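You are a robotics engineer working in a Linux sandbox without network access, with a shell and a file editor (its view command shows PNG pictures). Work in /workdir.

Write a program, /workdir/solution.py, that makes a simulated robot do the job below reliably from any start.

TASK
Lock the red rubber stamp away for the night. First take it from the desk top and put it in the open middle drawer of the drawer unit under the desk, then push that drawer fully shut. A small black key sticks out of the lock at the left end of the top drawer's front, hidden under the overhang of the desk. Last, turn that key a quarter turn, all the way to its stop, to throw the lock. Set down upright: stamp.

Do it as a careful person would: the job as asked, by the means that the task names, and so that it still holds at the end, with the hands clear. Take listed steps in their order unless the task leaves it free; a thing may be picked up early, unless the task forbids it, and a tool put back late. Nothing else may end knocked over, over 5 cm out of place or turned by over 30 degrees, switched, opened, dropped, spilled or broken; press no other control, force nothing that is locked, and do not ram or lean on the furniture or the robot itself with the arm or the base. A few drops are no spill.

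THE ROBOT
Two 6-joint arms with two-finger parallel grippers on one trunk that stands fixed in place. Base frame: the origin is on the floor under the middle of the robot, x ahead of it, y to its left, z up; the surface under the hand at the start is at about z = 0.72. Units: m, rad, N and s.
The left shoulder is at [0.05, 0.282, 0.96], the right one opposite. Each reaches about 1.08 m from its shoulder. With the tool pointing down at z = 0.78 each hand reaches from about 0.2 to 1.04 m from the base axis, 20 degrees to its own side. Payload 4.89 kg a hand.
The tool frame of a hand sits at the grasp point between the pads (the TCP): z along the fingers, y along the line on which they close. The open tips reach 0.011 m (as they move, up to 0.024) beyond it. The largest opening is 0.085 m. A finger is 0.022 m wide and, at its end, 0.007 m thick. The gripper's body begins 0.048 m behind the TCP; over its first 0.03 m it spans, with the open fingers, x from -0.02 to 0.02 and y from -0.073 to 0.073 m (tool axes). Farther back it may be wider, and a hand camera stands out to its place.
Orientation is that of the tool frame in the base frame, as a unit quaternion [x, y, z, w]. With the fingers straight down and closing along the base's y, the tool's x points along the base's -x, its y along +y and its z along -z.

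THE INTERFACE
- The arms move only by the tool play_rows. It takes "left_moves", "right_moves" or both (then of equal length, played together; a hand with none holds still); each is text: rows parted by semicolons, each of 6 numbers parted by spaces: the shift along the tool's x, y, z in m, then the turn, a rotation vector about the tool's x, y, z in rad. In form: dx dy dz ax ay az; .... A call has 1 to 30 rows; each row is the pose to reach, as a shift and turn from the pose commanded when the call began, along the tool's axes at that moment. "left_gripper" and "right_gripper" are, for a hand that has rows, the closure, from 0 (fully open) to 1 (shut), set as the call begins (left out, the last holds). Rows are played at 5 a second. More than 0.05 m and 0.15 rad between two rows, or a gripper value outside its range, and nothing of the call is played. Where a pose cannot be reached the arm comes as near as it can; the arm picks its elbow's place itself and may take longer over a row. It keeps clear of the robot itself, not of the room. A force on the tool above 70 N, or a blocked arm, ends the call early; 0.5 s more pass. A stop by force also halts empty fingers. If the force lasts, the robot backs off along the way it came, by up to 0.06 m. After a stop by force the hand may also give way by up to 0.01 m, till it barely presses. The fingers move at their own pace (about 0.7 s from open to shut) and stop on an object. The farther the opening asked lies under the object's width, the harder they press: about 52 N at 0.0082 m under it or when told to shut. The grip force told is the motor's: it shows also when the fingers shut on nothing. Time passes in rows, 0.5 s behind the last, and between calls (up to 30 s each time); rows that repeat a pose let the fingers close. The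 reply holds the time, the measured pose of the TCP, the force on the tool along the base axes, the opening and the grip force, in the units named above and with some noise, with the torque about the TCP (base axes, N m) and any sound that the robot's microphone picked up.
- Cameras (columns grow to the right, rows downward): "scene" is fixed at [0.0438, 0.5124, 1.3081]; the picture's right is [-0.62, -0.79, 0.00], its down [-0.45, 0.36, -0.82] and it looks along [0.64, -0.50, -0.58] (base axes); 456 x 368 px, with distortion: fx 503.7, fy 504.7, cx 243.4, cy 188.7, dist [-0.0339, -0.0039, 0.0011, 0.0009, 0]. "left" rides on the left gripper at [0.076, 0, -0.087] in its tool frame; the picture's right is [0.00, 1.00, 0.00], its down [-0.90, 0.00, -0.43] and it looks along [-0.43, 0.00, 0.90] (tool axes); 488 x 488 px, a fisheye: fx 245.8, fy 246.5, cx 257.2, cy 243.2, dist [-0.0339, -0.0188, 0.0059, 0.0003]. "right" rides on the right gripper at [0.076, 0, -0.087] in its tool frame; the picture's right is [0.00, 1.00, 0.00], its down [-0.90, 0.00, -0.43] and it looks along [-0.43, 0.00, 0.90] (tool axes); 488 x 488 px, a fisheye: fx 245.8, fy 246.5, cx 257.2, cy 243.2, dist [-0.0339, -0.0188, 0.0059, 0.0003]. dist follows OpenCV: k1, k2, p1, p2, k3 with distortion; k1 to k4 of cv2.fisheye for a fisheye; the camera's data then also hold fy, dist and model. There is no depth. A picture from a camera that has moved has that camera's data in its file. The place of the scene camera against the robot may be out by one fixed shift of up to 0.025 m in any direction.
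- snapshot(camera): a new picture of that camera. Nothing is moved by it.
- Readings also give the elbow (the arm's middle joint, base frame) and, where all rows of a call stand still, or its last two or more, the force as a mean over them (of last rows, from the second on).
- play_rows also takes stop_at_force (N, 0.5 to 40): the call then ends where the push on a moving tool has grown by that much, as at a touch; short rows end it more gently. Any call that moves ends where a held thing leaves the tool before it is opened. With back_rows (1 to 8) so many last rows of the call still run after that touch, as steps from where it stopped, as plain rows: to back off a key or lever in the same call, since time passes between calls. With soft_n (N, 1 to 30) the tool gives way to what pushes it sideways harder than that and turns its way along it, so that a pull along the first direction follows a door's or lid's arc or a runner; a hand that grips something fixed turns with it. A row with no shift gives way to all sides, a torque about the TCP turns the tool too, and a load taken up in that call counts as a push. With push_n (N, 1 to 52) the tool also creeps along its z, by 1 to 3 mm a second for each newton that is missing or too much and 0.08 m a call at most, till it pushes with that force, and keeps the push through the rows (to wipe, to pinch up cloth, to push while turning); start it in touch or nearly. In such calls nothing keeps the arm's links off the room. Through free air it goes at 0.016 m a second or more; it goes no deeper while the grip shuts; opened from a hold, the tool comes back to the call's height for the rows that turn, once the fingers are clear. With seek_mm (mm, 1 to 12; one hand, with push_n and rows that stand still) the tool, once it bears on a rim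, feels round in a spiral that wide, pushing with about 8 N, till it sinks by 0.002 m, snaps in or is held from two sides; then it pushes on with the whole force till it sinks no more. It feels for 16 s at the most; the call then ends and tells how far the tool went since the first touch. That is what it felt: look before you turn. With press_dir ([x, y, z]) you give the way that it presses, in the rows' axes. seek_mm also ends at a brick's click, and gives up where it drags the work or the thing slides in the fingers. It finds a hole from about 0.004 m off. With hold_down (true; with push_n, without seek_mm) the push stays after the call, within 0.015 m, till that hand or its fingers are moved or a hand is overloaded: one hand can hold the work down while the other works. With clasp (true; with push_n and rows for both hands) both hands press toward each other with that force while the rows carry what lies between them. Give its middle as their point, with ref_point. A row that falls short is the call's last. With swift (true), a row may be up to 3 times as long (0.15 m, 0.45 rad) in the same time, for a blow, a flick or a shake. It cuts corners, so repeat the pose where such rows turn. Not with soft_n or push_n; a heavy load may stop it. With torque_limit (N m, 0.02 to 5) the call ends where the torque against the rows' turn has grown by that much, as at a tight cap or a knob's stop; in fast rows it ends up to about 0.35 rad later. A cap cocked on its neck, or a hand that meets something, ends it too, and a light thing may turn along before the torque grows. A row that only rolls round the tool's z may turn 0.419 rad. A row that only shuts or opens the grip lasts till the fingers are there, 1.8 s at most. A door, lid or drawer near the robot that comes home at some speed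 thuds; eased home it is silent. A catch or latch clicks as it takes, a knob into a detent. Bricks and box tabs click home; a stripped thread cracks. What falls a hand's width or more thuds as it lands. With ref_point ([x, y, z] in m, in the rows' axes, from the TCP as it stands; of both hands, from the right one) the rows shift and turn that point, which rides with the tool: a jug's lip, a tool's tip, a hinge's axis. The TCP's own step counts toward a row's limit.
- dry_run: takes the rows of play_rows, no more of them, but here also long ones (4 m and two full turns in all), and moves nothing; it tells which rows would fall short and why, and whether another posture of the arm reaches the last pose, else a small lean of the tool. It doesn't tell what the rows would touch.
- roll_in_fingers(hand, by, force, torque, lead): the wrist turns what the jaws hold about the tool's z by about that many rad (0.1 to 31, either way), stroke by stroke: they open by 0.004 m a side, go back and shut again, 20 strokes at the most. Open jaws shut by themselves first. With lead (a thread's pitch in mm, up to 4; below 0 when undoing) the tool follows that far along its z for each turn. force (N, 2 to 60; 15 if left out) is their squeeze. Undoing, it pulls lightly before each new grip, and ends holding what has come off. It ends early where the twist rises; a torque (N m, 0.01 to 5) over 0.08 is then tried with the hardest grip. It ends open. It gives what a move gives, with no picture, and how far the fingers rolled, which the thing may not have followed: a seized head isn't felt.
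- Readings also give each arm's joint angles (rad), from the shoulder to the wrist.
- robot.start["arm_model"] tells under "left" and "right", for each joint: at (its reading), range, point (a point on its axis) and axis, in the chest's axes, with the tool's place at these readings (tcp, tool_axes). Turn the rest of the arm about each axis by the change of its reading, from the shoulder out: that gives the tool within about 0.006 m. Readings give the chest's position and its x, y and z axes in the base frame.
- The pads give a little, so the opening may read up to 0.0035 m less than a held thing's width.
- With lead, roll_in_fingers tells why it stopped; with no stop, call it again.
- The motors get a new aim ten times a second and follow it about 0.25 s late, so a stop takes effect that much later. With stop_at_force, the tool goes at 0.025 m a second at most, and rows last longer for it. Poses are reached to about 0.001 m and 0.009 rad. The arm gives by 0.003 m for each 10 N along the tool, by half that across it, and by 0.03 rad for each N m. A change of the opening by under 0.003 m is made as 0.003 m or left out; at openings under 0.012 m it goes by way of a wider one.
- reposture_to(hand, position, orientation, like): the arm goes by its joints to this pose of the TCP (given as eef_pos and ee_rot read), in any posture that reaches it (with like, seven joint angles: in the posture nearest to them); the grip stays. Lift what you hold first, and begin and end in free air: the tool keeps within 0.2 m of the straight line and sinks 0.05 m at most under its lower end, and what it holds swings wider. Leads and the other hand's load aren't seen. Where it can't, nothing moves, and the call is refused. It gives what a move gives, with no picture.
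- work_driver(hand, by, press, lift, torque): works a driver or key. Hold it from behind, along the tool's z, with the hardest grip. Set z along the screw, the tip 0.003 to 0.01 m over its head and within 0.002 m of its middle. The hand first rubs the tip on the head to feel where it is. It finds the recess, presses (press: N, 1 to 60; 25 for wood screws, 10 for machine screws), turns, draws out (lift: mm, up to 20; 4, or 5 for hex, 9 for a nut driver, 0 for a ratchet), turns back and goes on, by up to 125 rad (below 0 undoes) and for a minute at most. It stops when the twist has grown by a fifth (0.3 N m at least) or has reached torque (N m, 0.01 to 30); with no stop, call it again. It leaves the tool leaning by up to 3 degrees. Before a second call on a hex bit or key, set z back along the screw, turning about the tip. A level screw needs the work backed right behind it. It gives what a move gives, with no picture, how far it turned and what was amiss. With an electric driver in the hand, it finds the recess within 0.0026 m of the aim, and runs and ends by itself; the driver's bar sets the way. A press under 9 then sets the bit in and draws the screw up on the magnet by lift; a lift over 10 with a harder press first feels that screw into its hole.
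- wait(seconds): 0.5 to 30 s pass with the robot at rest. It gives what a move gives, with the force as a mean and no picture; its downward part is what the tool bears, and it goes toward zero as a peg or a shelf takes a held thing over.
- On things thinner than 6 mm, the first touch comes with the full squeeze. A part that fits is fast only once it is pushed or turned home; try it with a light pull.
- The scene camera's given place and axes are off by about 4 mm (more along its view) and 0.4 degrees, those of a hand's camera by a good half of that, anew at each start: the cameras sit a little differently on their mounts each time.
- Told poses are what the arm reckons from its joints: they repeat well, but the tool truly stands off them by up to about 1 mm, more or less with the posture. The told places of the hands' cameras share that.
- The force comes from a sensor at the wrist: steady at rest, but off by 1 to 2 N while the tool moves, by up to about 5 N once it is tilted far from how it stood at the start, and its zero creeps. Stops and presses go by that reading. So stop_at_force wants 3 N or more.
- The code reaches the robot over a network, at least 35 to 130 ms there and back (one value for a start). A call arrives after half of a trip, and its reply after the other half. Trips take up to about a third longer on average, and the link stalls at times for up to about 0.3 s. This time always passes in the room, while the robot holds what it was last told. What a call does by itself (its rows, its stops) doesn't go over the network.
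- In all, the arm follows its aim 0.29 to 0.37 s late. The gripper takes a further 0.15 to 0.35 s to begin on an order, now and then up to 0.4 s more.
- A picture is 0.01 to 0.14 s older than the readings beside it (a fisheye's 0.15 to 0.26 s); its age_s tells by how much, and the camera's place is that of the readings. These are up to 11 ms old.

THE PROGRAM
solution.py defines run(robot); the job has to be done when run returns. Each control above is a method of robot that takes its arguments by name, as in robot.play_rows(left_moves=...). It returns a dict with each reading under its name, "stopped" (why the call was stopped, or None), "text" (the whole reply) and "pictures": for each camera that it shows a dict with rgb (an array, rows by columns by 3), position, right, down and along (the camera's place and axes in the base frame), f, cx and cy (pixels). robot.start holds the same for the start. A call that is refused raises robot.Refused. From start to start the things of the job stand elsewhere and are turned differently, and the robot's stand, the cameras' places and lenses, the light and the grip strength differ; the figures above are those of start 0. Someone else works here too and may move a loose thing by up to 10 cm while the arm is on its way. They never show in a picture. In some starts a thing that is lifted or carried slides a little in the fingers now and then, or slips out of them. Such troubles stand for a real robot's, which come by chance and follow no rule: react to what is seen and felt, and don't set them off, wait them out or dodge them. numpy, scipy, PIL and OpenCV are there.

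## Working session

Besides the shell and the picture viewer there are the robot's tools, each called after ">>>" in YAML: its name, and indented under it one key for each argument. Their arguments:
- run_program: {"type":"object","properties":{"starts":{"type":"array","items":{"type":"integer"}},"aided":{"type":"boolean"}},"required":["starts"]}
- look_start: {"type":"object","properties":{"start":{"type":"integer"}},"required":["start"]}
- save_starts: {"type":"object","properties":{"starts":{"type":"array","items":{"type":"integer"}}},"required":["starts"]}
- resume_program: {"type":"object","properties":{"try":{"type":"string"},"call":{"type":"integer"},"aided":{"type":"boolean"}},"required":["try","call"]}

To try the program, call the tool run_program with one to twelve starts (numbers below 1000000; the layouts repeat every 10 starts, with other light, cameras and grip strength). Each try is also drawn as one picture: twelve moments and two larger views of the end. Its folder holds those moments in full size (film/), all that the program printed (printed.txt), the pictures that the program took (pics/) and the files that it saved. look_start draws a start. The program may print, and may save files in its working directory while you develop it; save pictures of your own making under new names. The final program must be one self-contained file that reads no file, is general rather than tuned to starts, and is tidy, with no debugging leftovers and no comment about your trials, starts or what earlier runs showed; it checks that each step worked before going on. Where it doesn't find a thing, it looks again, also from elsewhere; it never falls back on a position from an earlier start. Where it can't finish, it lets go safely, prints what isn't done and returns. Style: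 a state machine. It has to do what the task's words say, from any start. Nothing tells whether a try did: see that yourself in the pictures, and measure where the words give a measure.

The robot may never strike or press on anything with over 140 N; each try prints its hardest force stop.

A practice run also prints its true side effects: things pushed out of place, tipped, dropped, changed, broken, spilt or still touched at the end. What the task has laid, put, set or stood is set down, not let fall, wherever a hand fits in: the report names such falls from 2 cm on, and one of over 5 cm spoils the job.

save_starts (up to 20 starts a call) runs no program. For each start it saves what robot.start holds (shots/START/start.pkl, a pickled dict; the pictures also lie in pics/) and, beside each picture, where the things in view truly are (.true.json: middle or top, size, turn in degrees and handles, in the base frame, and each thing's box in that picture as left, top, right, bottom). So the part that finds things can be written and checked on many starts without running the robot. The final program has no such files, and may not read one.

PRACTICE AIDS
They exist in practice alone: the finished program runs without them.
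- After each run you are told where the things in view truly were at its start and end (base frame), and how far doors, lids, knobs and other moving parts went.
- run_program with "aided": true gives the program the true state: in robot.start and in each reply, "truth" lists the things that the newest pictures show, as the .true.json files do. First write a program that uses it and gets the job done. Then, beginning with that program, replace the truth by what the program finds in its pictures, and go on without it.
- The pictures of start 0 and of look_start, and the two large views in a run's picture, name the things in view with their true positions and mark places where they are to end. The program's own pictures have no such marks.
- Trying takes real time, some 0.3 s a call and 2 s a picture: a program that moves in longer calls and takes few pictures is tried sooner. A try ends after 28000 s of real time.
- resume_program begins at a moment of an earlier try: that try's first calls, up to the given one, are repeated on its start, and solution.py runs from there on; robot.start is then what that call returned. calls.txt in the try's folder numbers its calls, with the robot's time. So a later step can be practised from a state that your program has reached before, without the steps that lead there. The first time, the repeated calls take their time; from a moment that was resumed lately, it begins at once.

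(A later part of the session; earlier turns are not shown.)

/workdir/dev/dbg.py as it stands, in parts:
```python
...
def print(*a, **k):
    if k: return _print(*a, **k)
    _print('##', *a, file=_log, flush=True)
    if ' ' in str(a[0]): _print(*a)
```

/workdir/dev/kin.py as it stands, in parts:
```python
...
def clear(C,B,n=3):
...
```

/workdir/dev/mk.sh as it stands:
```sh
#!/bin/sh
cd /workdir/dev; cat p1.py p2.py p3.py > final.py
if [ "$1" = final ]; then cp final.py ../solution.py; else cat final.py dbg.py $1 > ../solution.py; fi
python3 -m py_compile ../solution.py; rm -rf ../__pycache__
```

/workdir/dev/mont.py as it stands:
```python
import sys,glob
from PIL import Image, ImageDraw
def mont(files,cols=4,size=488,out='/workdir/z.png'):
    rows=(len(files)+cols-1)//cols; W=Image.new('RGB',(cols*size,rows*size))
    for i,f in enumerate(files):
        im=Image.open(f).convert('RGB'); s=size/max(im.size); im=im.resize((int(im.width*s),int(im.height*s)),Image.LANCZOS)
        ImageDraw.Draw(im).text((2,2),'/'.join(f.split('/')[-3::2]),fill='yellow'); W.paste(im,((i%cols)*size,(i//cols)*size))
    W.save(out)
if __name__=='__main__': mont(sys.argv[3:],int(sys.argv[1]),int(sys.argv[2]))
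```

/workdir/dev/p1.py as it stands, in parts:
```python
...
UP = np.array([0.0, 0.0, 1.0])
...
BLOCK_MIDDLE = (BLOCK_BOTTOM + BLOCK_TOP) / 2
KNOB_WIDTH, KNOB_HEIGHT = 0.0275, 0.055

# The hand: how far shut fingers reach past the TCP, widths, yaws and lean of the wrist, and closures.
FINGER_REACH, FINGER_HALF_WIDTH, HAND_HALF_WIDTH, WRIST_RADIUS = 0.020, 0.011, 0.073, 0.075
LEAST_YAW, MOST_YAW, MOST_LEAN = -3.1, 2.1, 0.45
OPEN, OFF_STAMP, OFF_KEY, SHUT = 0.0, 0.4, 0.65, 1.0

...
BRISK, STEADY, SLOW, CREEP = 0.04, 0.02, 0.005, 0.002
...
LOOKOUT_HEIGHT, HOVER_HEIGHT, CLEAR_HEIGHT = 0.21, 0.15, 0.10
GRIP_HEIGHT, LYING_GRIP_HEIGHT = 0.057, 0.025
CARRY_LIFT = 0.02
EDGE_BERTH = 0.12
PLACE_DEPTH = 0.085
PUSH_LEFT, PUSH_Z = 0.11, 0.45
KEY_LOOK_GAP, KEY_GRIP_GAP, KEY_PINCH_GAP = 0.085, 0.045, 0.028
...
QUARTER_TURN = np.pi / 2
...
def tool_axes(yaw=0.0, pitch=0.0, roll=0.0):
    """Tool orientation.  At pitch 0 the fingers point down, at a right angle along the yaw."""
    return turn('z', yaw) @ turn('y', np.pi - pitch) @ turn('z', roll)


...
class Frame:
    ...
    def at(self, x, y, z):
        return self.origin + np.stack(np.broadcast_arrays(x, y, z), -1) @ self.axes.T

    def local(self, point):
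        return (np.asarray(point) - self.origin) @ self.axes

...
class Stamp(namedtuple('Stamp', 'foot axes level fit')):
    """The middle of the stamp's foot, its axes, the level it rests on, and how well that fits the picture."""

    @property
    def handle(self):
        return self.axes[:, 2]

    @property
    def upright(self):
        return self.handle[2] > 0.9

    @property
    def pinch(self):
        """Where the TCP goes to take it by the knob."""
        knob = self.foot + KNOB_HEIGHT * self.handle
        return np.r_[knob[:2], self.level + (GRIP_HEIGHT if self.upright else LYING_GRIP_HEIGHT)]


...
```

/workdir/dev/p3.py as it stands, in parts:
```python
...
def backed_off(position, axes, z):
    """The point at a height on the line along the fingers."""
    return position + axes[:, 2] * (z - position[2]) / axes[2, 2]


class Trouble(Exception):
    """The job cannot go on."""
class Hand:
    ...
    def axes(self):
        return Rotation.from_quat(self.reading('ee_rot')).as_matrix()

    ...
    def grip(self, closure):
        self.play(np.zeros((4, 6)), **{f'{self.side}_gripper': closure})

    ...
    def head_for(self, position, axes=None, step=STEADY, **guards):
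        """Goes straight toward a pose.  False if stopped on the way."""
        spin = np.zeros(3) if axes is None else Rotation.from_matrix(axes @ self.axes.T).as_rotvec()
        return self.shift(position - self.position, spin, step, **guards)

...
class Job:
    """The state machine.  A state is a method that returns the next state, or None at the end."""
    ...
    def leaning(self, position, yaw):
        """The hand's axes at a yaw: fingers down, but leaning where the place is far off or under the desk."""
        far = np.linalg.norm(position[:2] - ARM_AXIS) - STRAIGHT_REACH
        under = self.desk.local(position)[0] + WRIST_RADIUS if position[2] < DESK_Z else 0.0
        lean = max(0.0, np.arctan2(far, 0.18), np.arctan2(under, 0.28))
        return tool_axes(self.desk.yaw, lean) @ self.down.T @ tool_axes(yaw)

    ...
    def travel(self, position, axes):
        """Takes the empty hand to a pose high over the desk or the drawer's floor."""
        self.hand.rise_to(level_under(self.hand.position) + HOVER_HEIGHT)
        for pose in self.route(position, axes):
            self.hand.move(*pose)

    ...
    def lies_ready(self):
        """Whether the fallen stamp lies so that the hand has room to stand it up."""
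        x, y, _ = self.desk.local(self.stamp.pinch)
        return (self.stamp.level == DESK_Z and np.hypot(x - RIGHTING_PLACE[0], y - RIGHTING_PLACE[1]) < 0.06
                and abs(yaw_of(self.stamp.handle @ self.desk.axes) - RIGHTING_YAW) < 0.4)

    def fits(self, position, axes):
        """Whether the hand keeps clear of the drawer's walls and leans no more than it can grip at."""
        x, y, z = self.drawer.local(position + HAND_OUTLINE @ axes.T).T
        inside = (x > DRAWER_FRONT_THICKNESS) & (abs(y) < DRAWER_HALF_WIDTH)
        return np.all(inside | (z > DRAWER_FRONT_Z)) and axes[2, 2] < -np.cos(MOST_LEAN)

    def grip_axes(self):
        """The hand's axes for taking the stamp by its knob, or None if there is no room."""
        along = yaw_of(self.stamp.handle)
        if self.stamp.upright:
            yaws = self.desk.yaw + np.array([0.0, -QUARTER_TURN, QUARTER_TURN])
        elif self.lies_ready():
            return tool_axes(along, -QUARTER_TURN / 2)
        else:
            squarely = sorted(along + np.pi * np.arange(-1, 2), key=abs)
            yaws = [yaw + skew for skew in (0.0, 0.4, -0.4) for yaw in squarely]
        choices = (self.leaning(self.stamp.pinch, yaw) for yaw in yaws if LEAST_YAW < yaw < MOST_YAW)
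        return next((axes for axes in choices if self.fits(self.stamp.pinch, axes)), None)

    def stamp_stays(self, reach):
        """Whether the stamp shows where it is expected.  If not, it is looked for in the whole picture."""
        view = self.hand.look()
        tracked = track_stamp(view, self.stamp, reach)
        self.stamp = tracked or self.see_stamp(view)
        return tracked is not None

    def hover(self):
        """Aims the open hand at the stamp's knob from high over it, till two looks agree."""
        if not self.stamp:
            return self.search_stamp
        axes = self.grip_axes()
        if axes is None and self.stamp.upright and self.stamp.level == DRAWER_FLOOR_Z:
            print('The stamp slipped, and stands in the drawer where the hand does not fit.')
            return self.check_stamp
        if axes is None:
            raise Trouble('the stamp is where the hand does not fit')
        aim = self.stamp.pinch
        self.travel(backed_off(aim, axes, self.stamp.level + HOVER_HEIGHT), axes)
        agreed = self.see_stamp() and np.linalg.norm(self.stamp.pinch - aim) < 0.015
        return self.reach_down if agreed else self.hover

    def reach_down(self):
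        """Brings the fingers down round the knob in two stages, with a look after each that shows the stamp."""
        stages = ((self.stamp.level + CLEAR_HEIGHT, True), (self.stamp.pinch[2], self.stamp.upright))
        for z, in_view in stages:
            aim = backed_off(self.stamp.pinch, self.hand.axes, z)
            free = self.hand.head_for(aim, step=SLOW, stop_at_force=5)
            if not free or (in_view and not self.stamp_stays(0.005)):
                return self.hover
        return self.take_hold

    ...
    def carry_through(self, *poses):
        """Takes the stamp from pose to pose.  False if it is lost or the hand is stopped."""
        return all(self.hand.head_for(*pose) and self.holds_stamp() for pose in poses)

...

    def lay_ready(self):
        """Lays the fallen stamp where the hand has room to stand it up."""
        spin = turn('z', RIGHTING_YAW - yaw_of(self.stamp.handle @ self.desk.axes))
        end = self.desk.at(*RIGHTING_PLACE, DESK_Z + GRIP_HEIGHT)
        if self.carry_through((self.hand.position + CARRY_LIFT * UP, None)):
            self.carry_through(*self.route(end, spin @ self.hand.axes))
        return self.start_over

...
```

```bash
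cd /workdir/dev && python3 - <<'EOF'
s=open('p3.py').read()
a='''        stages = ((self.stamp.level + CLEAR_HEIGHT, True), (self.stamp.pinch[2], self.stamp.upright))
'''
b='''        low_finger = 0.0 if self.stamp.upright else FINGER_SPREAD * abs(self.hand.axes[2, 1])
        stages = ((self.stamp.level + CLEAR_HEIGHT, True), (self.stamp.pinch[2] + low_finger, self.stamp.upright))
'''
assert a in s; open('p3.py','w').write(s.replace(a,b))
s=open('p1.py').read()
a='''FINGER_REACH, FINGER_HALF_WIDTH, HAND_HALF_WIDTH, WRIST_RADIUS = 0.020, 0.011, 0.073, 0.075
'''
b='''FINGER_REACH, FINGER_HALF_WIDTH, FINGER_SPREAD = 0.020, 0.011, 0.030
HAND_HALF_WIDTH, WRIST_RADIUS = 0.073, 0.075
'''
assert a in s; open('p1.py','w').write(s.replace(a,b))
EOF
cat ex5.py; cd ..; for d in runs/012_start* runs/014_start*; do echo $d $(grep -A1 -m1 INJECT $d/log.txt | head -1) $(grep -E '^ +[0-9.]+ l' $d/log.txt | tail -1 | sed -e 's/.*\[(\[/[/'); done
```

```text
# ---- DEV fault injection
_MODES = 'topple,high,tilt_in,topple2,low,edge'.split(',')
def run(robot):
    job = Job(robot); h = job.hand
    seed = int(abs(robot.start['left_eef_pos'][0]) * 1e4) + int(robot.start['pictures']['left']['f'] * 10)
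    rng = np.random.default_rng(seed); mode = _MODES[seed % len(_MODES)]
    real = job.carry; done = []
    def carry():
        if done: return real()
        done.append(1); print('INJECT ' + mode)
        yaw = rng.uniform(-1.5, 1.5)
        if mode.startswith('topple'):
            h.move(job.desk.at(rng.uniform(.1, .18), rng.uniform(0, .35), DESK_Z + .1), tool_axes(yaw))
            h.move(h.position - .04 * UP, tool_axes(yaw, rng.choice([-1.0, .85])))
            h.grip(OFF_STAMP); h.rise_to(DESK_Z + .15); h.move(h.position, job.down)
            return job.start_over
        if mode == 'edge':
            h.move(job.desk.at(-.05, job.desk.local(job.place)[1], h.position[2]))
        else:
            h.move(np.r_[job.place[:2], h.position[2]])
            if mode == 'low': h.move(job.place + .15 * UP)
            if mode == 'tilt_in':
                h.move(job.drawer.at(.09, 0.05, DRAWER_FLOOR_Z + .19)); h.move(h.position, tool_axes(-1.3 * rng.choice([-1, 1]), -.6))
                h.grip(OFF_STAMP); h.move(h.position, job.down)
        h.grip(OFF_STAMP)
        return job.start_over
    job.carry = carry
    job.face_drawer = lambda: None
    job.run()
runs/012_start0 ## INJECT tilt_in [0.717, -0.186, 0.383], -7.0, 96), 0.34, 0.0]
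runs/012_start1 ## INJECT topple [0.781, 0.019, 0.753], -132.0, 0), 0.34, 0.0]
runs/012_start2 ## INJECT edge [0.536, -0.081, 0.384], -56.0, 90), 0.34, 0.0]
runs/012_start3 ## INJECT high [0.495, -0.075, 0.383], 134.0, 96), 0.34, 0.0]
runs/012_start6 ## INJECT topple2 [0.454, -0.031, 0.401], -160.0, 0), 0.34, 0.0]
runs/012_start8 ## INJECT tilt_in [0.425, -0.25, 0.384], -154.0, 90), 0.34, 0.0]
runs/014_start0 ## INJECT drawer [0.62, -0.042, 0.383], -114.0, 96), 0.34, 0.0]
runs/014_start1 ## INJECT drawer [0.555, -0.022, 0.401], 166.0, 0), 0.34, 0.0]
runs/014_start3 ## INJECT desk [0.664, 0.083, 0.753], 173.0, 0), 0.34, 0.0]
runs/014_start4 ## INJECT low [0.569, -0.02, 0.401], 82.0, 0), 0.34, 0.0]
runs/014_start6 ## INJECT desk [0.66, 0.157, 0.753], 162.0, 0), 0.34, 0.0]
runs/014_start8 ## INJECT drawer [0.452, -0.117, 0.401], -5.0, 0), 0.34, 0.0]
```

```bash
cd /workdir/dev && cp p3.py p3_c.py && cp p1.py p1_c.py && python3 - <<'EOF'
def sub(path, *pairs):
    s=open(path).read()
    for a,b in pairs:
        assert s.count(a)==1,(a,s.count(a))
        s=s.replace(a,b)
    open(path,'w').write(s)
sub('p1.py',
("KNOB_WIDTH, KNOB_HEIGHT = 0.0275, 0.055\n","KNOB_WIDTH, KNOB_HEIGHT, STAMP_HEIGHT = 0.0275, 0.055, 0.067\n"),
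("OPEN, OFF_STAMP, OFF_KEY, SHUT","SQUARE_YAWS = np.radians([0, -90, 90, -173])\nOPEN, OFF_STAMP, OFF_KEY, SHUT"),
('''    @property
    def pinch(self):
        """Where the TCP goes to take it by the knob."""
        knob = self.foot + KNOB_HEIGHT * self.handle
        return np.r_[knob[:2], self.level + (GRIP_HEIGHT if self.upright else LYING_GRIP_HEIGHT)]
''','''    def grip_point(self, height):
        """Where the TCP goes to take it that far from its foot."""
        point = self.foot + height * self.handle
        return np.r_[point[:2], self.level + (GRIP_HEIGHT if self.upright else LYING_GRIP_HEIGHT)]

    @property
    def pinch(self):
        return self.grip_point(KNOB_HEIGHT)

    @property
    def waist(self):
        return self.grip_point(STAMP_HEIGHT / 2)
'''),
)
sub('p3.py',
('''    def grip_axes(self):
''','''    def fitting_axes(self, position, yaws):
        """The hand's axes at the first of the yaws that has room, or None."""
        choices = (self.leaning(position, yaw) for yaw in yaws if LEAST_YAW < yaw < MOST_YAW)
        return next((axes for axes in choices if self.fits(position, axes)), None)

    def grip_axes(self):
'''),
('''            yaws = self.desk.yaw + np.array([0.0, -QUARTER_TURN, QUARTER_TURN])
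        elif self.lies_ready():
            return tool_axes(along, -QUARTER_TURN / 2)
        else:
            squarely = sorted(along + np.pi * np.arange(-1, 2), key=abs)
            yaws = [yaw + skew for skew in (0.0, 0.4, -0.4) for yaw in squarely]
        choices = (self.leaning(self.stamp.pinch, yaw) for yaw in yaws if LEAST_YAW < yaw < MOST_YAW)
        return next((axes for axes in choices if self.fits(self.stamp.pinch, axes)), None)
''','''            return self.fitting_axes(self.stamp.pinch, self.desk.yaw + SQUARE_YAWS)
        if self.lies_ready():
            return tool_axes(along, -QUARTER_TURN / 2)
        in_line = sorted(along + np.pi * np.arange(-1, 2), key=abs)
        return self.fitting_axes(self.stamp.pinch, [yaw + skew for skew in (0.0, 0.4, -0.4) for yaw in in_line])
'''),
('''        if axes is None:
            raise Trouble('the stamp is where the hand does not fit')
''','''        if axes is None:
            return self.shift_clear
'''),
('''    def lay_ready(self):
''','''    def shift_clear(self):
        """Takes the fallen stamp by its waist, any way that has room, and moves it off the drawer's wall."""
        axes = self.fitting_axes(self.stamp.waist, self.desk.yaw + SQUARE_YAWS)
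        if axes is None:
            raise Trouble('the stamp is where the hand does not fit')
        self.travel(backed_off(self.stamp.waist, axes, self.stamp.level + HOVER_HEIGHT), axes)
        if not self.stamp_stays(0.015):
            return self.hover
        self.hand.grip(OPEN)
        if self.hand.head_for(self.stamp.waist, step=SLOW, stop_at_force=5):
            self.hand.grip(SHUT)
            end = self.drawer.at(ROOMY_DEPTH, self.drawer.local(self.place)[1], self.stamp.waist[2])
            for position in (self.stamp.waist + CARRY_LIFT * UP, end + CARRY_LIFT * UP, end):
                if not self.hand.head_for(position, step=SLOW, stop_at_force=5):
                    break
            self.hand.grip(OPEN)
        return self.start_over

    def lay_ready(self):
'''),
)
sub('p1.py',("PLACE_DEPTH = 0.085\n","PLACE_DEPTH, ROOMY_DEPTH = 0.085, 0.11\n"))
EOF
cat > ex7.py <<'EOF'

# ---- DEV fault injection: the stamp is let fall somewhere on its way into the drawer
def run(robot):
    job = Job(robot); h = job.hand
    seed = int(abs(robot.start['left_eef_pos'][0]) * 1e4) + int(robot.start['pictures']['left']['f'] * 10)
    rng = np.random.default_rng(seed)
    real = job.carry; done = []
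    def carry():
        if done: return real()
        done.append(1); height = rng.uniform(.2, .43); print('INJECT drop from %.2f' % (height - GRIP_HEIGHT))
        if job.carry_through((np.r_[job.place[:2], h.position[2]], None), (job.place + height * UP, None)):
            h.grip(OFF_STAMP)
        return job.start_over
    job.carry = carry
    def end():
        print('TEST ENDS after the stamp step'); job.to_do.clear(); raise SystemExit
    job.face_drawer = end
    try: job.run()
    except SystemExit: pass
EOF
./mk.sh ex7.py
```

```text
(no output)
```

>>> run_program:
  starts: [0,2,3,5,6,8]
  aided: true

```text
start 0: the program ran to its end; ended at 61 s after 42 calls; force stops 0; side effects: stamp paid was dropped, not set down; paid stamp was let fall 26 cm into its place; picture: runs/017_start0/film.png
truly, at the start (base frame, m): paid stamp middle [0.796, 0.066, 0.753], turned -45.0 degrees; inside of the pedestal middle drawer top [0.678, -0.1, 0.367], turned -90.0 degrees; pedestal middle drawer middle [0.658, -0.1, 0.397], slid to 0.34 (shut 0.0, open 0.36); pedestal key middle [0.788, 0.063, 0.517], turned to 0.0 degrees (shut 0.0, open 90.0); inkjet printer power key middle [0.993, -0.262, 0.949], slid to -0.0 (shut 0.0, open 0.002); printer head cleaning key middle [0.989, -0.392, 0.936], slid to -0.0 (shut 0.0, open 0.002); inkjet printer copy key middle [0.998, -0.392, 0.966], slid to -0.0 (shut 0.0, open 0.002); printer paper cassette middle [1.066, -0.232, 0.786], slid to 0.0 (shut 0.0, open 0.3); black tank cap middle [1.049, 0.082, 0.853], turned -90.0 degrees; card game box middle [1.032, 0.232, 0.733], turned -81.0 degrees; memo sheet middle [1.025, 0.224, 0.72], its own corners [[0.963, 0.293, 0.72], [0.978, 0.143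, 0.72], [1.088, 0.155, 0.721], [1.072, 0.304, 0.72]], 100% lying open; black ink tank middle [1.049, 0.082, 0.809], turned -90.0 degrees; desk telephone speaker key middle [1.052, 0.409, 0.757], slid to -0.0 (shut 0.0, open 0.002); frilled cloth trim middle [1.026, 0.437, 0.732]; yellow ink tank middle [1.093, 0.082, 0.809], turned -90.0 degrees; desk telephone hash key middle [1.048, 0.436, 0.755], slid to -0.0 (shut 0.0, open 0.002)
truly, at the end (base frame, m): paid stamp middle [0.562, -0.017, 0.401], turned -47.0 degrees; inside of the pedestal middle drawer top [0.678, -0.1, 0.367], turned -90.0 degrees; pedestal middle drawer middle [0.658, -0.1, 0.397], slid to 0.34 (shut 0.0, open 0.36); pedestal key middle [0.788, 0.063, 0.517], turned to 0.0 degrees (shut 0.0, open 90.0); tape roll middle [0.578, -0.12, 0.376], turned -90.0 degrees; well done stamp middle [0.688, 0.0, 0.401], turned -90.0 degrees; tape roll middle [0.668, -0.205, 0.376], turned -90.0 degrees; tape roll middle [0.758, -0.12, 0.376], turned -90.0 degrees; desk fan vanes middle [0.236, -0.704, 0.825], turned to 0.0 degrees (shut 0.0, open 180.0)
truly, parts that move: pedestal middle drawer slides from 0 (shut) to 360 (open) mm: 340 at the start, 340 to 340 on the way, 340 at the end; pedestal key turns from 0 (shut) to 90 (open) degrees: 0 at the start, 0 to 0 on the way, 0 at the end; inkjet printer power key slides from 0 (shut) to 2 (open) mm: -0 at the start, -0 to -0 on the way, -0 at the end; printer head cleaning key slides from 0 (shut) to 2 (open) mm: -0 at the start, -0 to -0 on the way, -0 at the end; inkjet printer copy key slides from 0 (shut) to 2 (open) mm: -0 at the start, -0 to -0 on the way, -0 at the end; printer paper cassette slides from 0 (shut) to 300 (open) mm: 0 at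 the start, 0 to 0 on the way, 0 at the end; desk telephone speaker key slides from 0 (shut) to 2 (open) mm: -0 at the start, -0 to -0 on the way, -0 at the end; desk telephone hash key slides from 0 (shut) to 2 (open) mm: -0 at the start, -0 to -0 on the way, -0 at the end
INJECT drop from 0.27
TEST ENDS after the stamp step

start 2: the program ran to its end; ended at 95 s after 58 calls; force stops 0; side effects: stamp paid tipped; stamp paid was dropped, not set down; picture: runs/017_start2/film.png
truly, at the start (base frame, m): paid stamp middle [0.723, 0.263, 0.753], turned -68.0 degrees; inside of the pedestal middle drawer top [0.678, -0.15, 0.367], turned -90.0 degrees; pedestal middle drawer middle [0.658, -0.15, 0.397], slid to 0.34 (shut 0.0, open 0.36); pedestal key middle [0.788, 0.013, 0.517], turned to 0.0 degrees (shut 0.0, open 90.0); inkjet printer power key middle [0.993, -0.312, 0.949], slid to -0.0 (shut 0.0, open 0.002); printer paper cassette middle [1.066, -0.282, 0.786], slid to 0.0 (shut 0.0, open 0.3)
truly, at the end (base frame, m): paid stamp middle [0.523, -0.121, 0.403], turned -64.0 degrees; inside of the pedestal middle drawer top [0.677, -0.15, 0.367], turned -90.0 degrees; pedestal middle drawer middle [0.657, -0.15, 0.397], slid to 0.3405 (shut 0.0, open 0.36); pedestal key middle [0.788, 0.013, 0.517], turned to 0.0 degrees (shut 0.0, open 90.0); tape roll middle [0.58, -0.173, 0.376], turned -91.0 degrees; well done stamp middle [0.687, -0.05, 0.401], turned -90.0 degrees; tape roll middle [0.667, -0.255, 0.376], turned -90.0 degrees; tape roll middle [0.757, -0.17, 0.376], turned -90.0 degrees
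truly, parts that move: pedestal middle drawer slides from 0 (shut) to 360 (open) mm: 340 at the start, 340 to 340.5 on the way, 340.5 at the end; pedestal key turns from 0 (shut) to 90 (open) degrees: 0 at the start, 0 to 0 on the way, 0 at the end; inkjet printer power key slides from 0 (shut) to 2 (open) mm: -0 at the start, -0 to -0 on the way, -0 at the end; printer paper cassette slides from 0 (shut) to 300 (open) mm: 0 at the start, 0 to 0 on the way, 0 at the end; desk telephone speaker key slides from 0 (shut) to 2 (open) mm: -0 at the start, -0 to -0 on the way, -0 at the end; desk telephone hash key slides from 0 (shut) to 2 (open) mm: -0 at the start, -0 to -0 on the way, -0 at the end; desk telephone zero key slides from 0 (shut) to 2 (open) mm: -0 at the start, -0 to -0 on the way, -0 at the end; desk telephone nine key slides from 0 (shut) to 2 (open) mm: -0 at the start, -0 to -0 on the way, -0 at the end
INJECT drop from 0.37
Giving up: the stamp is where the hand does not fit.  Not done: stand the stamp in the drawer; shut the drawer; turn the key.

start 3: the program ran to its end; ended at 205 s after 121 calls; force stops 0; side effects: stamp paid tipped; stamp paid was dropped, not set down; paid stamp was let fall 31 cm into its place; picture: runs/017_start3/film.png
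truly, at the start (base frame, m): paid stamp middle [0.781, 0.066, 0.753], turned 152.0 degrees; inside of the pedestal middle drawer top [0.628, -0.1, 0.367], turned -90.0 degrees; pedestal middle drawer middle [0.608, -0.1, 0.397], slid to 0.34 (shut 0.0, open 0.36); pedestal key middle [0.738, 0.063, 0.517], turned to 0.0 degrees (shut 0.0, open 90.0); inkjet printer power key middle [0.943, -0.262, 0.949], slid to -0.0 (shut 0.0, open 0.002); printer head cleaning key middle [0.939, -0.392, 0.936], slid to -0.0 (shut 0.0, open 0.002); inkjet printer copy key middle [0.948, -0.392, 0.966], slid to -0.0 (shut 0.0, open 0.002); frilled cloth trim middle [0.976, 0.437, 0.732]; desk telephone speaker key middle [1.002, 0.409, 0.757], slid to -0.0 (shut 0.0, open 0.002); desk telephone hash key middle [0.998, 0.436, 0.755], slid to -0.0 (shut 0.0, open 0.002); card game box middle [0.982, 0.232, 0.733], turned -81.0 degrees; desk telephone zero key middle [0.998, 0.456, 0.755], slid to -0.0 (shut 0.0, open 0.002); memo sheet middle [0.975, 0.224, 0.72], its own corners [[0.913, 0.293, 0.72], [0.928, 0.143, 0.72], [1.038, 0.155, 0.721], [1.022, 0.304, 0.72]], 100% lying open; desk telephone star key middle [0.998, 0.476, 0.755], slid to -0.0 (shut 0.0, open 0.002); desk telephone nine key middle [1.015, 0.436, 0.762], slid to -0.0 (shut 0.0, open 0.002); computer mouse middle [0.885, 0.617, 0.739], turned -28.0 degrees
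truly, at the end (base frame, m): paid stamp middle [0.53, -0.091, 0.391], turned 178.0 degrees; inside of the pedestal middle drawer top [0.628, -0.1, 0.367], turned -90.0 degrees; pedestal middle drawer middle [0.608, -0.1, 0.397], slid to 0.3398 (shut 0.0, open 0.36); pedestal key middle [0.738, 0.063, 0.517], turned to 0.0 degrees (shut 0.0, open 90.0); tape roll middle [0.529, -0.126, 0.376], turned -92.0 degrees; tape roll middle [0.618, -0.205, 0.376], turned -90.0 degrees; well done stamp middle [0.638, 0.0, 0.401], turned -90.0 degrees; tape roll middle [0.708, -0.12, 0.376], turned -90.0 degrees; pedestal top drawer middle [0.958, -0.1, 0.504], slid to 0.0 (shut 0.0, open 0.36); printer head cleaning key middle [0.939, -0.392, 0.936], slid to -0.0 (shut 0.0, open 0.002)
truly, parts that move: pedestal middle drawer slides from 0 (shut) to 360 (open) mm: 340 at the start, 339.8 to 340 on the way, 339.8 at the end; pedestal key turns from 0 (shut) to 90 (open) degrees: 0 at the start, 0 to 0 on the way, 0 at the end; inkjet printer power key slides from 0 (shut) to 2 (open) mm: -0 at the start, -0 to -0 on the way, -0 at the end; printer head cleaning key slides from 0 (shut) to 2 (open) mm: -0 at the start, -0 to -0 on the way, -0 at the end; inkjet printer copy key slides from 0 (shut) to 2 (open) mm: -0 at the start, -0 to -0 on the way, -0 at the end; desk telephone speaker key slides from 0 (shut) to 2 (open) mm: -0 at the start, -0 to -0 on the way, -0 at the end; desk telephone hash key slides from 0 (shut) to 2 (open) mm: -0 at the start, -0 to -0 on the way, -0 at the end; desk telephone zero key slides from 0 (shut) to 2 (open) mm: -0 at the start, -0 to -0 on the way, -0 at the end
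INJECT drop from 0.32
Giving up: the step hover keeps failing.  Not done: stand the stamp in the drawer; shut the drawer; turn the key.

start 5: the program ran to its end; ended at 93 s after 69 calls; force stops 0; side effects: stamp paid was dropped, not set down; paid stamp was let fall 29 cm into its place; picture: runs/017_start5/film.png
truly, at the start (base frame, m): paid stamp middle [0.638, 0.173, 0.753], turned 57.0 degrees; inside of the pedestal middle drawer top [0.628, -0.15, 0.367], turned -90.0 degrees; pedestal middle drawer middle [0.608, -0.15, 0.397], slid to 0.34 (shut 0.0, open 0.36); pedestal key middle [0.738, 0.013, 0.517], turned to 0.0 degrees (shut 0.0, open 90.0); printer head cleaning key middle [0.939, -0.442, 0.936], slid to -0.0 (shut 0.0, open 0.002); card game box middle [0.982, 0.182, 0.733], turned -81.0 degrees; memo sheet middle [0.975, 0.174, 0.72], its own corners [[0.912, 0.243, 0.72], [0.928, 0.094, 0.72], [1.038, 0.105, 0.721], [1.022, 0.254, 0.72]], 100% lying open; frilled cloth trim middle [0.976, 0.387, 0.732]; desk telephone speaker key middle [1.002, 0.359, 0.757], slid to -0.0 (shut 0.0, open 0.002); desk telephone hash key middle [0.998, 0.386, 0.755], slid to -0.0 (shut 0.0, open 0.002); printer paper cassette middle [1.016, -0.282, 0.786], slid to 0.0 (shut 0.0, open 0.3); desk telephone zero key middle [0.998, 0.406, 0.755], slid to -0.0 (shut 0.0, open 0.002); black tank cap middle [0.999, 0.032, 0.853], turned -90.0 degrees; desk telephone nine key middle [1.015, 0.386, 0.762], slid to -0.0 (shut 0.0, open 0.002); desk telephone star key middle [0.998, 0.426, 0.755], slid to -0.0 (shut 0.0, open 0.002); desk telephone eight key middle [1.015, 0.406, 0.762], slid to -0.0 (shut 0.0, open 0.002)
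truly, at the end (base frame, m): paid stamp middle [0.512, -0.072, 0.401], turned 51.0 degrees; inside of the pedestal middle drawer top [0.628, -0.15, 0.367], turned -90.0 degrees; pedestal middle drawer middle [0.608, -0.15, 0.397], slid to 0.34 (shut 0.0, open 0.36); pedestal key middle [0.738, 0.013, 0.517], turned to 0.0 degrees (shut 0.0, open 90.0); tape roll middle [0.528, -0.17, 0.376], turned -90.0 degrees; well done stamp middle [0.638, -0.05, 0.401], turned -90.0 degrees; tape roll middle [0.618, -0.255, 0.376], turned -90.0 degrees; tape roll middle [0.708, -0.17, 0.376], turned -90.0 degrees; printer head cleaning key middle [0.939, -0.442, 0.936], slid to -0.0 (shut 0.0, open 0.002)
truly, parts that move: pedestal middle drawer slides from 0 (shut) to 360 (open) mm: 340 at the start, 340 to 340 on the way, 340 at the end; pedestal key turns from 0 (shut) to 90 (open) degrees: 0 at the start, 0 to 0 on the way, 0 at the end; printer head cleaning key slides from 0 (shut) to 2 (open) mm: -0 at the start, -0 to -0 on the way, -0 at the end; desk telephone speaker key slides from 0 (shut) to 2 (open) mm: -0 at the start, -0 to -0 on the way, -0 at the end; desk telephone hash key slides from 0 (shut) to 2 (open) mm: -0 at the start, -0 to -0 on the way, -0 at the end; printer paper cassette slides from 0 (shut) to 300 (open) mm: 0 at the start, 0 to 0 on the way, 0 at the end; desk telephone zero key slides from 0 (shut) to 2 (open) mm: -0 at the start, -0 to -0 on the way, -0 at the end; desk telephone nine key slides from 0 (shut) to 2 (open) mm: -0 at the start, -0 to -0 on the way, -0 at the end
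INJECT drop from 0.33
TEST ENDS after the stamp step

start 6: the program ran to its end; ended at 188 s after 119 calls; force stops 0; side effects: stamp paid tipped; stamp paid was dropped, not set down; picture: runs/017_start6/film.png
truly, at the start (base frame, m): paid stamp middle [0.629, -0.01, 0.753], turned -163.0 degrees; inside of the pedestal middle drawer top [0.578, -0.1, 0.367], turned -90.0 degrees; pedestal middle drawer middle [0.558, -0.1, 0.397], slid to 0.34 (shut 0.0, open 0.36); pedestal key middle [0.688, 0.063, 0.517], turned to 0.0 degrees (shut 0.0, open 90.0); printer head cleaning key middle [0.889, -0.392, 0.936], slid to -0.0 (shut 0.0, open 0.002); inkjet printer power key middle [0.893, -0.262, 0.949], slid to -0.0 (shut 0.0, open 0.002); inkjet printer copy key middle [0.898, -0.392, 0.966], slid to -0.0 (shut 0.0, open 0.002); card game box middle [0.932, 0.232, 0.733], turned -81.0 degrees; memo sheet middle [0.925, 0.224, 0.72], its own corners [[0.863, 0.293, 0.72], [0.878, 0.143, 0.72], [0.988, 0.155, 0.721], [0.972, 0.304, 0.72]], 100% lying open; black ink tank middle [0.949, 0.082, 0.809], turned -90.0 degrees; desk telephone speaker key middle [0.952, 0.409, 0.757], slid to -0.0 (shut 0.0, open 0.002); yellow ink tank middle [0.993, 0.082, 0.809], turned -90.0 degrees; frilled cloth trim middle [0.926, 0.437, 0.732]; desk telephone hash key middle [0.948, 0.436, 0.755], slid to -0.0 (shut 0.0, open 0.002); printer paper cassette middle [0.966, -0.232, 0.786], slid to 0.0 (shut 0.0, open 0.3); desk telephone nine key middle [0.965, 0.436, 0.762], slid to -0.0 (shut 0.0, open 0.002)
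truly, at the end (base frame, m): paid stamp middle [0.483, -0.084, 0.393], turned -155.0 degrees; inside of the pedestal middle drawer top [0.584, -0.1, 0.367], turned -90.0 degrees; pedestal middle drawer middle [0.564, -0.1, 0.397], slid to 0.334 (shut 0.0, open 0.36); pedestal key middle [0.688, 0.063, 0.517], turned to 0.0 degrees (shut 0.0, open 90.0); tape roll middle [0.479, -0.121, 0.376], turned -90.0 degrees; tape roll middle [0.574, -0.205, 0.376], turned -90.0 degrees; well done stamp middle [0.594, 0.0, 0.401], turned -90.0 degrees; tape roll middle [0.664, -0.12, 0.376], turned -90.0 degrees; printer head cleaning key middle [0.889, -0.392, 0.936], slid to -0.0 (shut 0.0, open 0.002); inkjet printer copy key middle [0.898, -0.392, 0.966], slid to -0.0 (shut 0.0, open 0.002); inkjet printer power key middle [0.893, -0.262, 0.949], slid to -0.0 (shut 0.0, open 0.002); pedestal top drawer middle [0.908, -0.1, 0.504], slid to 0.0 (shut 0.0, open 0.36)
truly, parts that move: pedestal middle drawer slides from 0 (shut) to 360 (open) mm: 340 at the start, 334 to 340 on the way, 334 at the end; pedestal key turns from 0 (shut) to 90 (open) degrees: 0 at the start, 0 to 0 on the way, 0 at the end; printer head cleaning key slides from 0 (shut) to 2 (open) mm: -0 at the start, -0 to -0 on the way, -0 at the end; inkjet printer power key slides from 0 (shut) to 2 (open) mm: -0 at the start, -0 to -0 on the way, -0 at the end; inkjet printer copy key slides from 0 (shut) to 2 (open) mm: -0 at the start, -0 to -0 on the way, -0 at the end; desk telephone speaker key slides from 0 (shut) to 2 (open) mm: -0 at the start, -0 to -0 on the way, -0 at the end; desk telephone hash key slides from 0 (shut) to 2 (open) mm: -0 at the start, -0 to -0 on the way, -0 at the end;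 printer paper cassette slides from 0 (shut) to 300 (open) mm: 0 at the start, 0 to 0 on the way, 0 at the end
INJECT drop from 0.31
Giving up: the step hover keeps failing.  Not done: stand the stamp in the drawer; shut the drawer; turn the key.

start 8: the program ran to its end; ended at 190 s after 110 calls; force stops 0; side effects: stamp paid tipped; stamp paid was dropped, not set down; paid stamp was let fall 19 cm into its place; picture: runs/017_start8/film.png
truly, at the start (base frame, m): paid stamp middle [0.63, -0.139, 0.753], turned 41.0 degrees; inside of the pedestal middle drawer top [0.578, -0.2, 0.367], turned -90.0 degrees; pedestal middle drawer middle [0.558, -0.2, 0.397], slid to 0.34 (shut 0.0, open 0.36); pedestal key middle [0.688, -0.037, 0.517], turned to 0.0 degrees (shut 0.0, open 90.0); inkjet printer power key middle [0.893, -0.362, 0.949], slid to -0.0 (shut 0.0, open 0.002); printer head cleaning key middle [0.889, -0.492, 0.936], slid to -0.0 (shut 0.0, open 0.002); inkjet printer copy key middle [0.898, -0.492, 0.966], slid to -0.0 (shut 0.0, open 0.002); black tank cap middle [0.949, -0.018, 0.853], turned -90.0 degrees; black ink tank middle [0.949, -0.018, 0.809], turned -90.0 degrees; card game box middle [0.932, 0.132, 0.733], turned -81.0 degrees; memo sheet middle [0.925, 0.124, 0.72], its own corners [[0.862, 0.193, 0.72], [0.878, 0.044, 0.72], [0.988, 0.055, 0.721], [0.972, 0.204, 0.72]], 100% lying open; yellow tank cap middle [0.993, -0.018, 0.853], turned -90.0 degrees
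truly, at the end (base frame, m): paid stamp middle [0.507, -0.162, 0.384], turned 49.0 degrees; inside of the pedestal middle drawer top [0.579, -0.2, 0.367], turned -90.0 degrees; pedestal middle drawer middle [0.559, -0.2, 0.397], slid to 0.3387 (shut 0.0, open 0.36); pedestal key middle [0.688, -0.037, 0.517], turned to 0.0 degrees (shut 0.0, open 90.0); tape roll middle [0.482, -0.219, 0.376], turned -86.0 degrees; well done stamp middle [0.589, -0.1, 0.401], turned -90.0 degrees; tape roll middle [0.569, -0.305, 0.376], turned -90.0 degrees; tape roll middle [0.659, -0.22, 0.376], turned -90.0 degrees; inkjet printer power key middle [0.893, -0.362, 0.949], slid to -0.0 (shut 0.0, open 0.002); printer head cleaning key middle [0.889, -0.492, 0.936], slid to -0.0 (shut 0.0, open 0.002); pedestal top drawer middle [0.909, -0.2, 0.504], slid to 0.0 (shut 0.0, open 0.36); inkjet printer copy key middle [0.898, -0.492, 0.966], slid to -0.0 (shut 0.0, open 0.002)
truly, parts that move: pedestal middle drawer slides from 0 (shut) to 360 (open) mm: 340 at the start, 338.7 to 340 on the way, 338.7 at the end; pedestal key turns from 0 (shut) to 90 (open) degrees: 0 at the start, 0 to 0 on the way, 0 at the end; inkjet printer power key slides from 0 (shut) to 2 (open) mm: -0 at the start, -0 to -0 on the way, -0 at the end; printer head cleaning key slides from 0 (shut) to 2 (open) mm: -0 at the start, -0 to -0 on the way, -0 at the end; inkjet printer copy key slides from 0 (shut) to 2 (open) mm: -0 at the start, -0 to -0 on the way, -0 at the end; printer paper cassette slides from 0 (shut) to 300 (open) mm: 0 at the start, 0 to 0 on the way, 0 at the end; pedestal top drawer slides from 0 (shut) to 360 (open) mm: 0 at the start, 0 to 0 on the way, 0 at the end; pedestal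 bottom drawer slides from 0 (shut) to 360 (open) mm: 0 at the start, 0 to 0 on the way, 0 at the end
INJECT drop from 0.19
Giving up: the step hover keeps failing.  Not done: stand the stamp in the drawer; shut the drawer; turn the key.
```

```bash
cd /workdir && f(){ echo == $1; sed -n '/INJECT/,$p' runs/017_start$1/log.txt | sed -e 's/T \[[^]]*\]//; s/array//g; s/): the force on the tool changed by as much as/STOP/; s/, 0.0\]$//; s/  */ /g' | cut -c1-165 | head -$2; }; f 0 30; f 2 48
```

```text
== 0
## INJECT drop from 0.27
 35.8 l [ 0.557 -0.0169 0.7961] [-0.2 0.2 0. ] F [ 0.4 -0.1 -0.4] w 0.0272 51.2 [([0.553, -0.017, 0.773], -45.0, 0), 0.34
 37.9 l [ 0.5567 -0.0166 0.6955] [ 0.1 -0.1 -0. ] F [ 0.1 -0.1 0.3] w 0.0272 51.3 [([0.552, -0.017, 0.672], -45.0, 0), 0.34
 40.0 l [ 0.5567 -0.0166 0.6955] [ 0.1 -0.1 -0. ] F [ 0. -0.3 0.5] w 0.0516 0.1 thud [([0.562, -0.016, 0.401], -47.0, 0), 0.34
## start_over
 41.5 l [ 0.5567 -0.0166 0.6955] [ 0.1 -0.1 -0. ] F [ 0. -0.3 0.2] w 0.0516 0.1 [([0.562, -0.016, 0.401], -47.0, 0), 0.34
 find_stamp (([ 0.5646, -0.0168, 0.367 ]), 'up', 132, 0.71)
## hover
 43.7 l [ 0.5647 -0.016 0.5171] [-0.1 0.1 0. ] F [-0.2 0.1 0.5] w 0.0516 0.1 [([0.562, -0.016, 0.401], -47.0, 0), 0.34
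 find_stamp (([ 0.5645, -0.0164, 0.367 ]), 'up', 134, 0.75)
## reach_down
 47.3 l [ 0.5648 -0.0163 0.467 ] [-0.1 0.1 0. ] F [ 0.3 -0.1 0.7] w 0.0516 0.0 [([0.562, -0.016, 0.401], -47.0, 0), 0.34
 track_stamp (([ 0.5659, -0.0162, 0.367 ]), 'up', 134, 0.86)
 50.1 l [ 0.5656 -0.0164 0.4242] [-0.1 0.1 0. ] F [0. 0.2 0.5] w 0.0516 0.2 [([0.562, -0.016, 0.401], -47.0, 0), 0.34
 track_stamp (([ 0.5672, -0.0158, 0.367 ]), 'up', 134, 0.82)
## take_hold
 52.3 l [ 0.5655 -0.0164 0.4243] [-0.1 0.1 0. ] F [ 0. -0.3 0.9] w 0.0272 51.8 [([0.562, -0.017, 0.401], -47.0, 0), 0.34
## reseat
 53.6 l [ 0.5658 -0.0165 0.4442] [-0.1 0.1 0. ] F [-0.2 -0.1 -0.3] w 0.0272 52.3 [([0.562, -0.016, 0.421], -47.0, 0), 0.34
## set_down
 56.7 l [ 0.5664 -0.0168 0.4242] [-0.1 0.1 0. ] F [0. 0.1 1.2] w 0.0272 51.2 STOP [([0.563, -0.017, 0.401], -47.0, 0), 0.34
 58.7 l [ 0.5655 -0.0164 0.4243] [-0.1 0.1 0. ] F [-0.2 0.4 0.6] w 0.0516 0.0 [([0.562, -0.017, 0.401], -47.0, 0), 0.34
## check_stamp
 60.6 l [ 0.5658 -0.017 0.5172] [-0.1 0.1 0. ] F [-0.1 0. -0.3] w 0.0516 0.1 [([0.562, -0.017, 0.401], -47.0, 0), 0.34
 track_stamp (([ 0.5658, -0.0174, 0.367 ]), 'up', 134, 0.77)
## end
## TEST ENDS after the stamp step
== 2
## INJECT drop from 0.37
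 30.2 l [ 0.5536 -0.0652 0.7962] [0. 0.1 0.5] F [ 0.2 -0.1 0. ] w 0.0276 55.4 [([0.551, -0.065, 0.773], -68.0, 0), 0.34
 31.3 l [ 0.5543 -0.0656 0.7931] [0. 0.1 0.5] F [-0.4 0. 0. ] w 0.0276 55.3 [([0.552, -0.066, 0.77], -68.0, 0), 0.34
 33.3 l [ 0.5543 -0.0656 0.7931] [0. 0.1 0.5] F [-0.5 0.1 0.4] w 0.0513 0.1 thud [([0.523, -0.121, 0.403], -64.0, 40), 0.34
## start_over
 35.0 l [ 0.5541 -0.0656 0.8694] [0. 0.1 0.5] F [-0.9 0.6 0. ] w 0.0513 0.0 [([0.523, -0.121, 0.403], -64.0, 40), 0.34
 36.4 l [ 0.5541 -0.0656 0.8693] [0. 0.1 0.5] F [-0.8 0.4 0.2] w 0.0513 0.0 [([0.523, -0.121, 0.403], -64.0, 40), 0.34
 find_stamp None
## hover
## search_stamp
 38.8 l [0.7788 0.054 0.931 ] [0. 0. 0.1] F [-1.3 0.6 0.4] w 0.0513 0.0 [([0.523, -0.121, 0.403], -64.0, 40), 0.34
 find_stamp None
 41.0 l [ 0.7783 -0.1783 0.9301] [ 0.1 -16.8 0.5] F [-0.4 0.5 0.8] w 0.0513 0.1 [([0.523, -0.121, 0.403], -64.0, 40), 0.34
 find_stamp None
 44.4 l [0.7778 0.2733 0.9299] [ 0. -0.2 0.1] F [-0.7 -0.4 -0.1] w 0.0513 0.0 [([0.523, -0.121, 0.403], -64.0, 40), 0.34
 find_stamp None
 47.2 l [ 0.8605 -0.048 0.9296] [ -0.1 -13.9 -0.1] F [-0.6 0.4 0.6] w 0.0513 0.0 [([0.523, -0.121, 0.403], -64.0, 40), 0.34
 find_stamp None
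 49.4 l [0.8608 0.1727 0.9297] [ 0.2 -0.2 0.2] F [-0.9 -0.6 0.6] w 0.0513 0.0 [([0.523, -0.121, 0.403], -64.0, 40), 0.34
 find_stamp None
 50.5 l [0.8607 0.1725 0.9297] [ 0.2 -0.2 0.2] F [-0.7 0. 0.5] w 0.0513 0.0 [([0.523, -0.121, 0.403], -64.0, 40), 0.34
 53.8 l [ 0.5174 -0.1455 0.9287] [-0.2 -0.1 0.2] F [-0.5 0.2 0.5] w 0.0513 0.0 [([0.523, -0.121, 0.403], -64.0, 40), 0.34
 56.4 l [ 0.5191 -0.1465 0.5775] [-0.2 -0.1 0.2] F [-1.2 -0.3 0.9] w 0.0513 0.1 [([0.523, -0.121, 0.403], -64.0, 40), 0.34
 57.5 l [ 0.5585 -0.1469 0.5769] [0.2 0.2 0.2] F [-0.7 -0.1 0.7] w 0.0513 0.1 [([0.523, -0.121, 0.403], -64.0, 40), 0.34
 find_stamp (([ 0.5357, -0.0928, 0.3979]), ('LYING', ([ 0.5143, -0.1398, 0.392 ]), -115), 65, 0.67)
## hover
## shift_clear
 58.8 l [ 0.5584 -0.1469 0.5769] [0.2 0.2 0.2] F [-0.6 -0.1 0.6] w 0.0513 0.2 [([0.523, -0.121, 0.403], -64.0, 40), 0.34
 64.9 l [ 0.5232 -0.1218 0.5163] [ -0.3 0.3 173.2] F [-0.6 -0.3 0.6] w 0.0513 0.0 [([0.523, -0.121, 0.403], -64.0, 40), 0.34
 track_stamp (([ 0.5371, -0.0966, 0.3979]), ('LYING', ([ 0.5156, -0.1436, 0.392 ]), -115), 65, 0.57)
 67.0 l [ 0.5232 -0.1218 0.5164] [ -0.3 0.3 173.1] F [-0.6 -0.2 0.5] w 0.0852 0.1 [([0.523, -0.121, 0.403], -64.0, 40), 0.34
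 72.9 l [ 0.5241 -0.1246 0.3968] [ 0. 0.2 173.2] F [-0.6 0. 0.3] w 0.0852 0.0 STOP [([0.523, -0.121, 0.403], -64.0, 40), 0.34
## start_over
 75.1 l [ 0.5239 -0.1249 0.5173] [ -0.3 0.2 173.1] F [-0.9 -0.1 0.1] w 0.0852 0.0 [([0.523, -0.121, 0.403], -64.0, 40), 0.34
 77.0 l [ 0.5239 -0.1249 0.5172] [ -0.3 0.2 173.1] F [-1. -0.3 0.1] w 0.0513 0.1 [([0.523, -0.121, 0.403], -64.0, 40), 0.34
 find_stamp (([ 0.55 , -0.109 , 0.3842]), ('LYING', ([ 0.4976, -0.1255, 0.392 ]), -162), -72, 0.8)
## hover
## shift_clear
 78.3 l [ 0.5181 -0.1198 0.517 ] [ 0.2 -0.5 173.1] F [-0.2 0.2 0. ] w 0.0513 0.1 [([0.523, -0.121, 0.403], -64.0, 40), 0.34
 track_stamp (([ 0.5473, -0.1091, 0.3842]), ('LYING', ([ 0.4949, -0.1256, 0.392 ]), -162), -72, 0.79)
 80.6 l [ 0.5182 -0.1198 0.517 ] [ 0.2 -0.3 173.1] F [-0.1 0.3 0.2] w 0.0852 0.1 [([0.523, -0.121, 0.403], -64.0, 40), 0.34
 85.2 l [ 0.517 -0.1187 0.4327] [ 0.2 -0.3 173.2] F [-0.5 0.1 0.2] w 0.0852 0.2 STOP [([0.523, -0.121, 0.403], -64.0, 40), 0.3405
## start_over
 87.0 l [ 0.5166 -0.1182 0.5164] [ 0.2 -0.5 173.1] F [-0.5 0.1 -0.4] w 0.0852 0.2 [([0.523, -0.121, 0.403], -64.0, 40), 0.3405
 89.1 l [ 0.5166 -0.1182 0.5164] [ 0.2 -0.3 173.1] F [-0.4 -0.1 -0.2] w 0.0513 0.0 [([0.523, -0.121, 0.403], -64.0, 40), 0.3405
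 find_stamp (([ 0.5477, -0.1099, 0.3842]), ('LYING', ([ 0.4942, -0.1225, 0.392 ]), -167), -77, 0.82)
## hover
## shift_clear
```

```bash
cd /workdir && for n in 3 5 6 8; do echo == $n; sed -n '/INJECT/,$p' runs/017_start$n/log.txt | grep '^##' | cut -c4- | tr '\n' ' ' | cut -c1-600; echo; done; for n in 2 3 6 8; do ls runs/017_start$n/pics/*left.png | sed -n '11p;12p'; done > /tmp/fs; python3 dev/mont.py 4 400 $(cat /tmp/fs)
```

```text
== 3
INJECT drop from 0.32 start_over hover search_stamp hover reach_down hover reach_down hover reach_down hover reach_down hover reach_down hover reach_down hover reach_down hover reach_down hover reach_down hover reach_down hover reach_down hover reach_down hover reach_down Giving up: the step hover keeps failing.  Not done: stand the stamp in the drawer; shut the drawer; turn the key. 

== 5
INJECT drop from 0.33 start_over hover search_stamp hover reach_down take_hold reseat set_down check_stamp end TEST ENDS after the stamp step 

== 6
INJECT drop from 0.31 start_over hover search_stamp hover reach_down hover reach_down hover reach_down hover reach_down hover reach_down hover reach_down hover reach_down hover reach_down hover reach_down hover reach_down hover reach_down hover reach_down Giving up: the step hover keeps failing.  Not done: stand the stamp in the drawer; shut the drawer; turn the key. 

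== 8
INJECT drop from 0.19 start_over hover reach_down hover reach_down hover reach_down hover reach_down hover reach_down hover reach_down hover reach_down hover reach_down hover reach_down hover reach_down hover reach_down hover reach_down hover reach_down hover reach_down Giving up: the step hover keeps failing.  Not done: stand the stamp in the drawer; shut the drawer; turn the key. 
```

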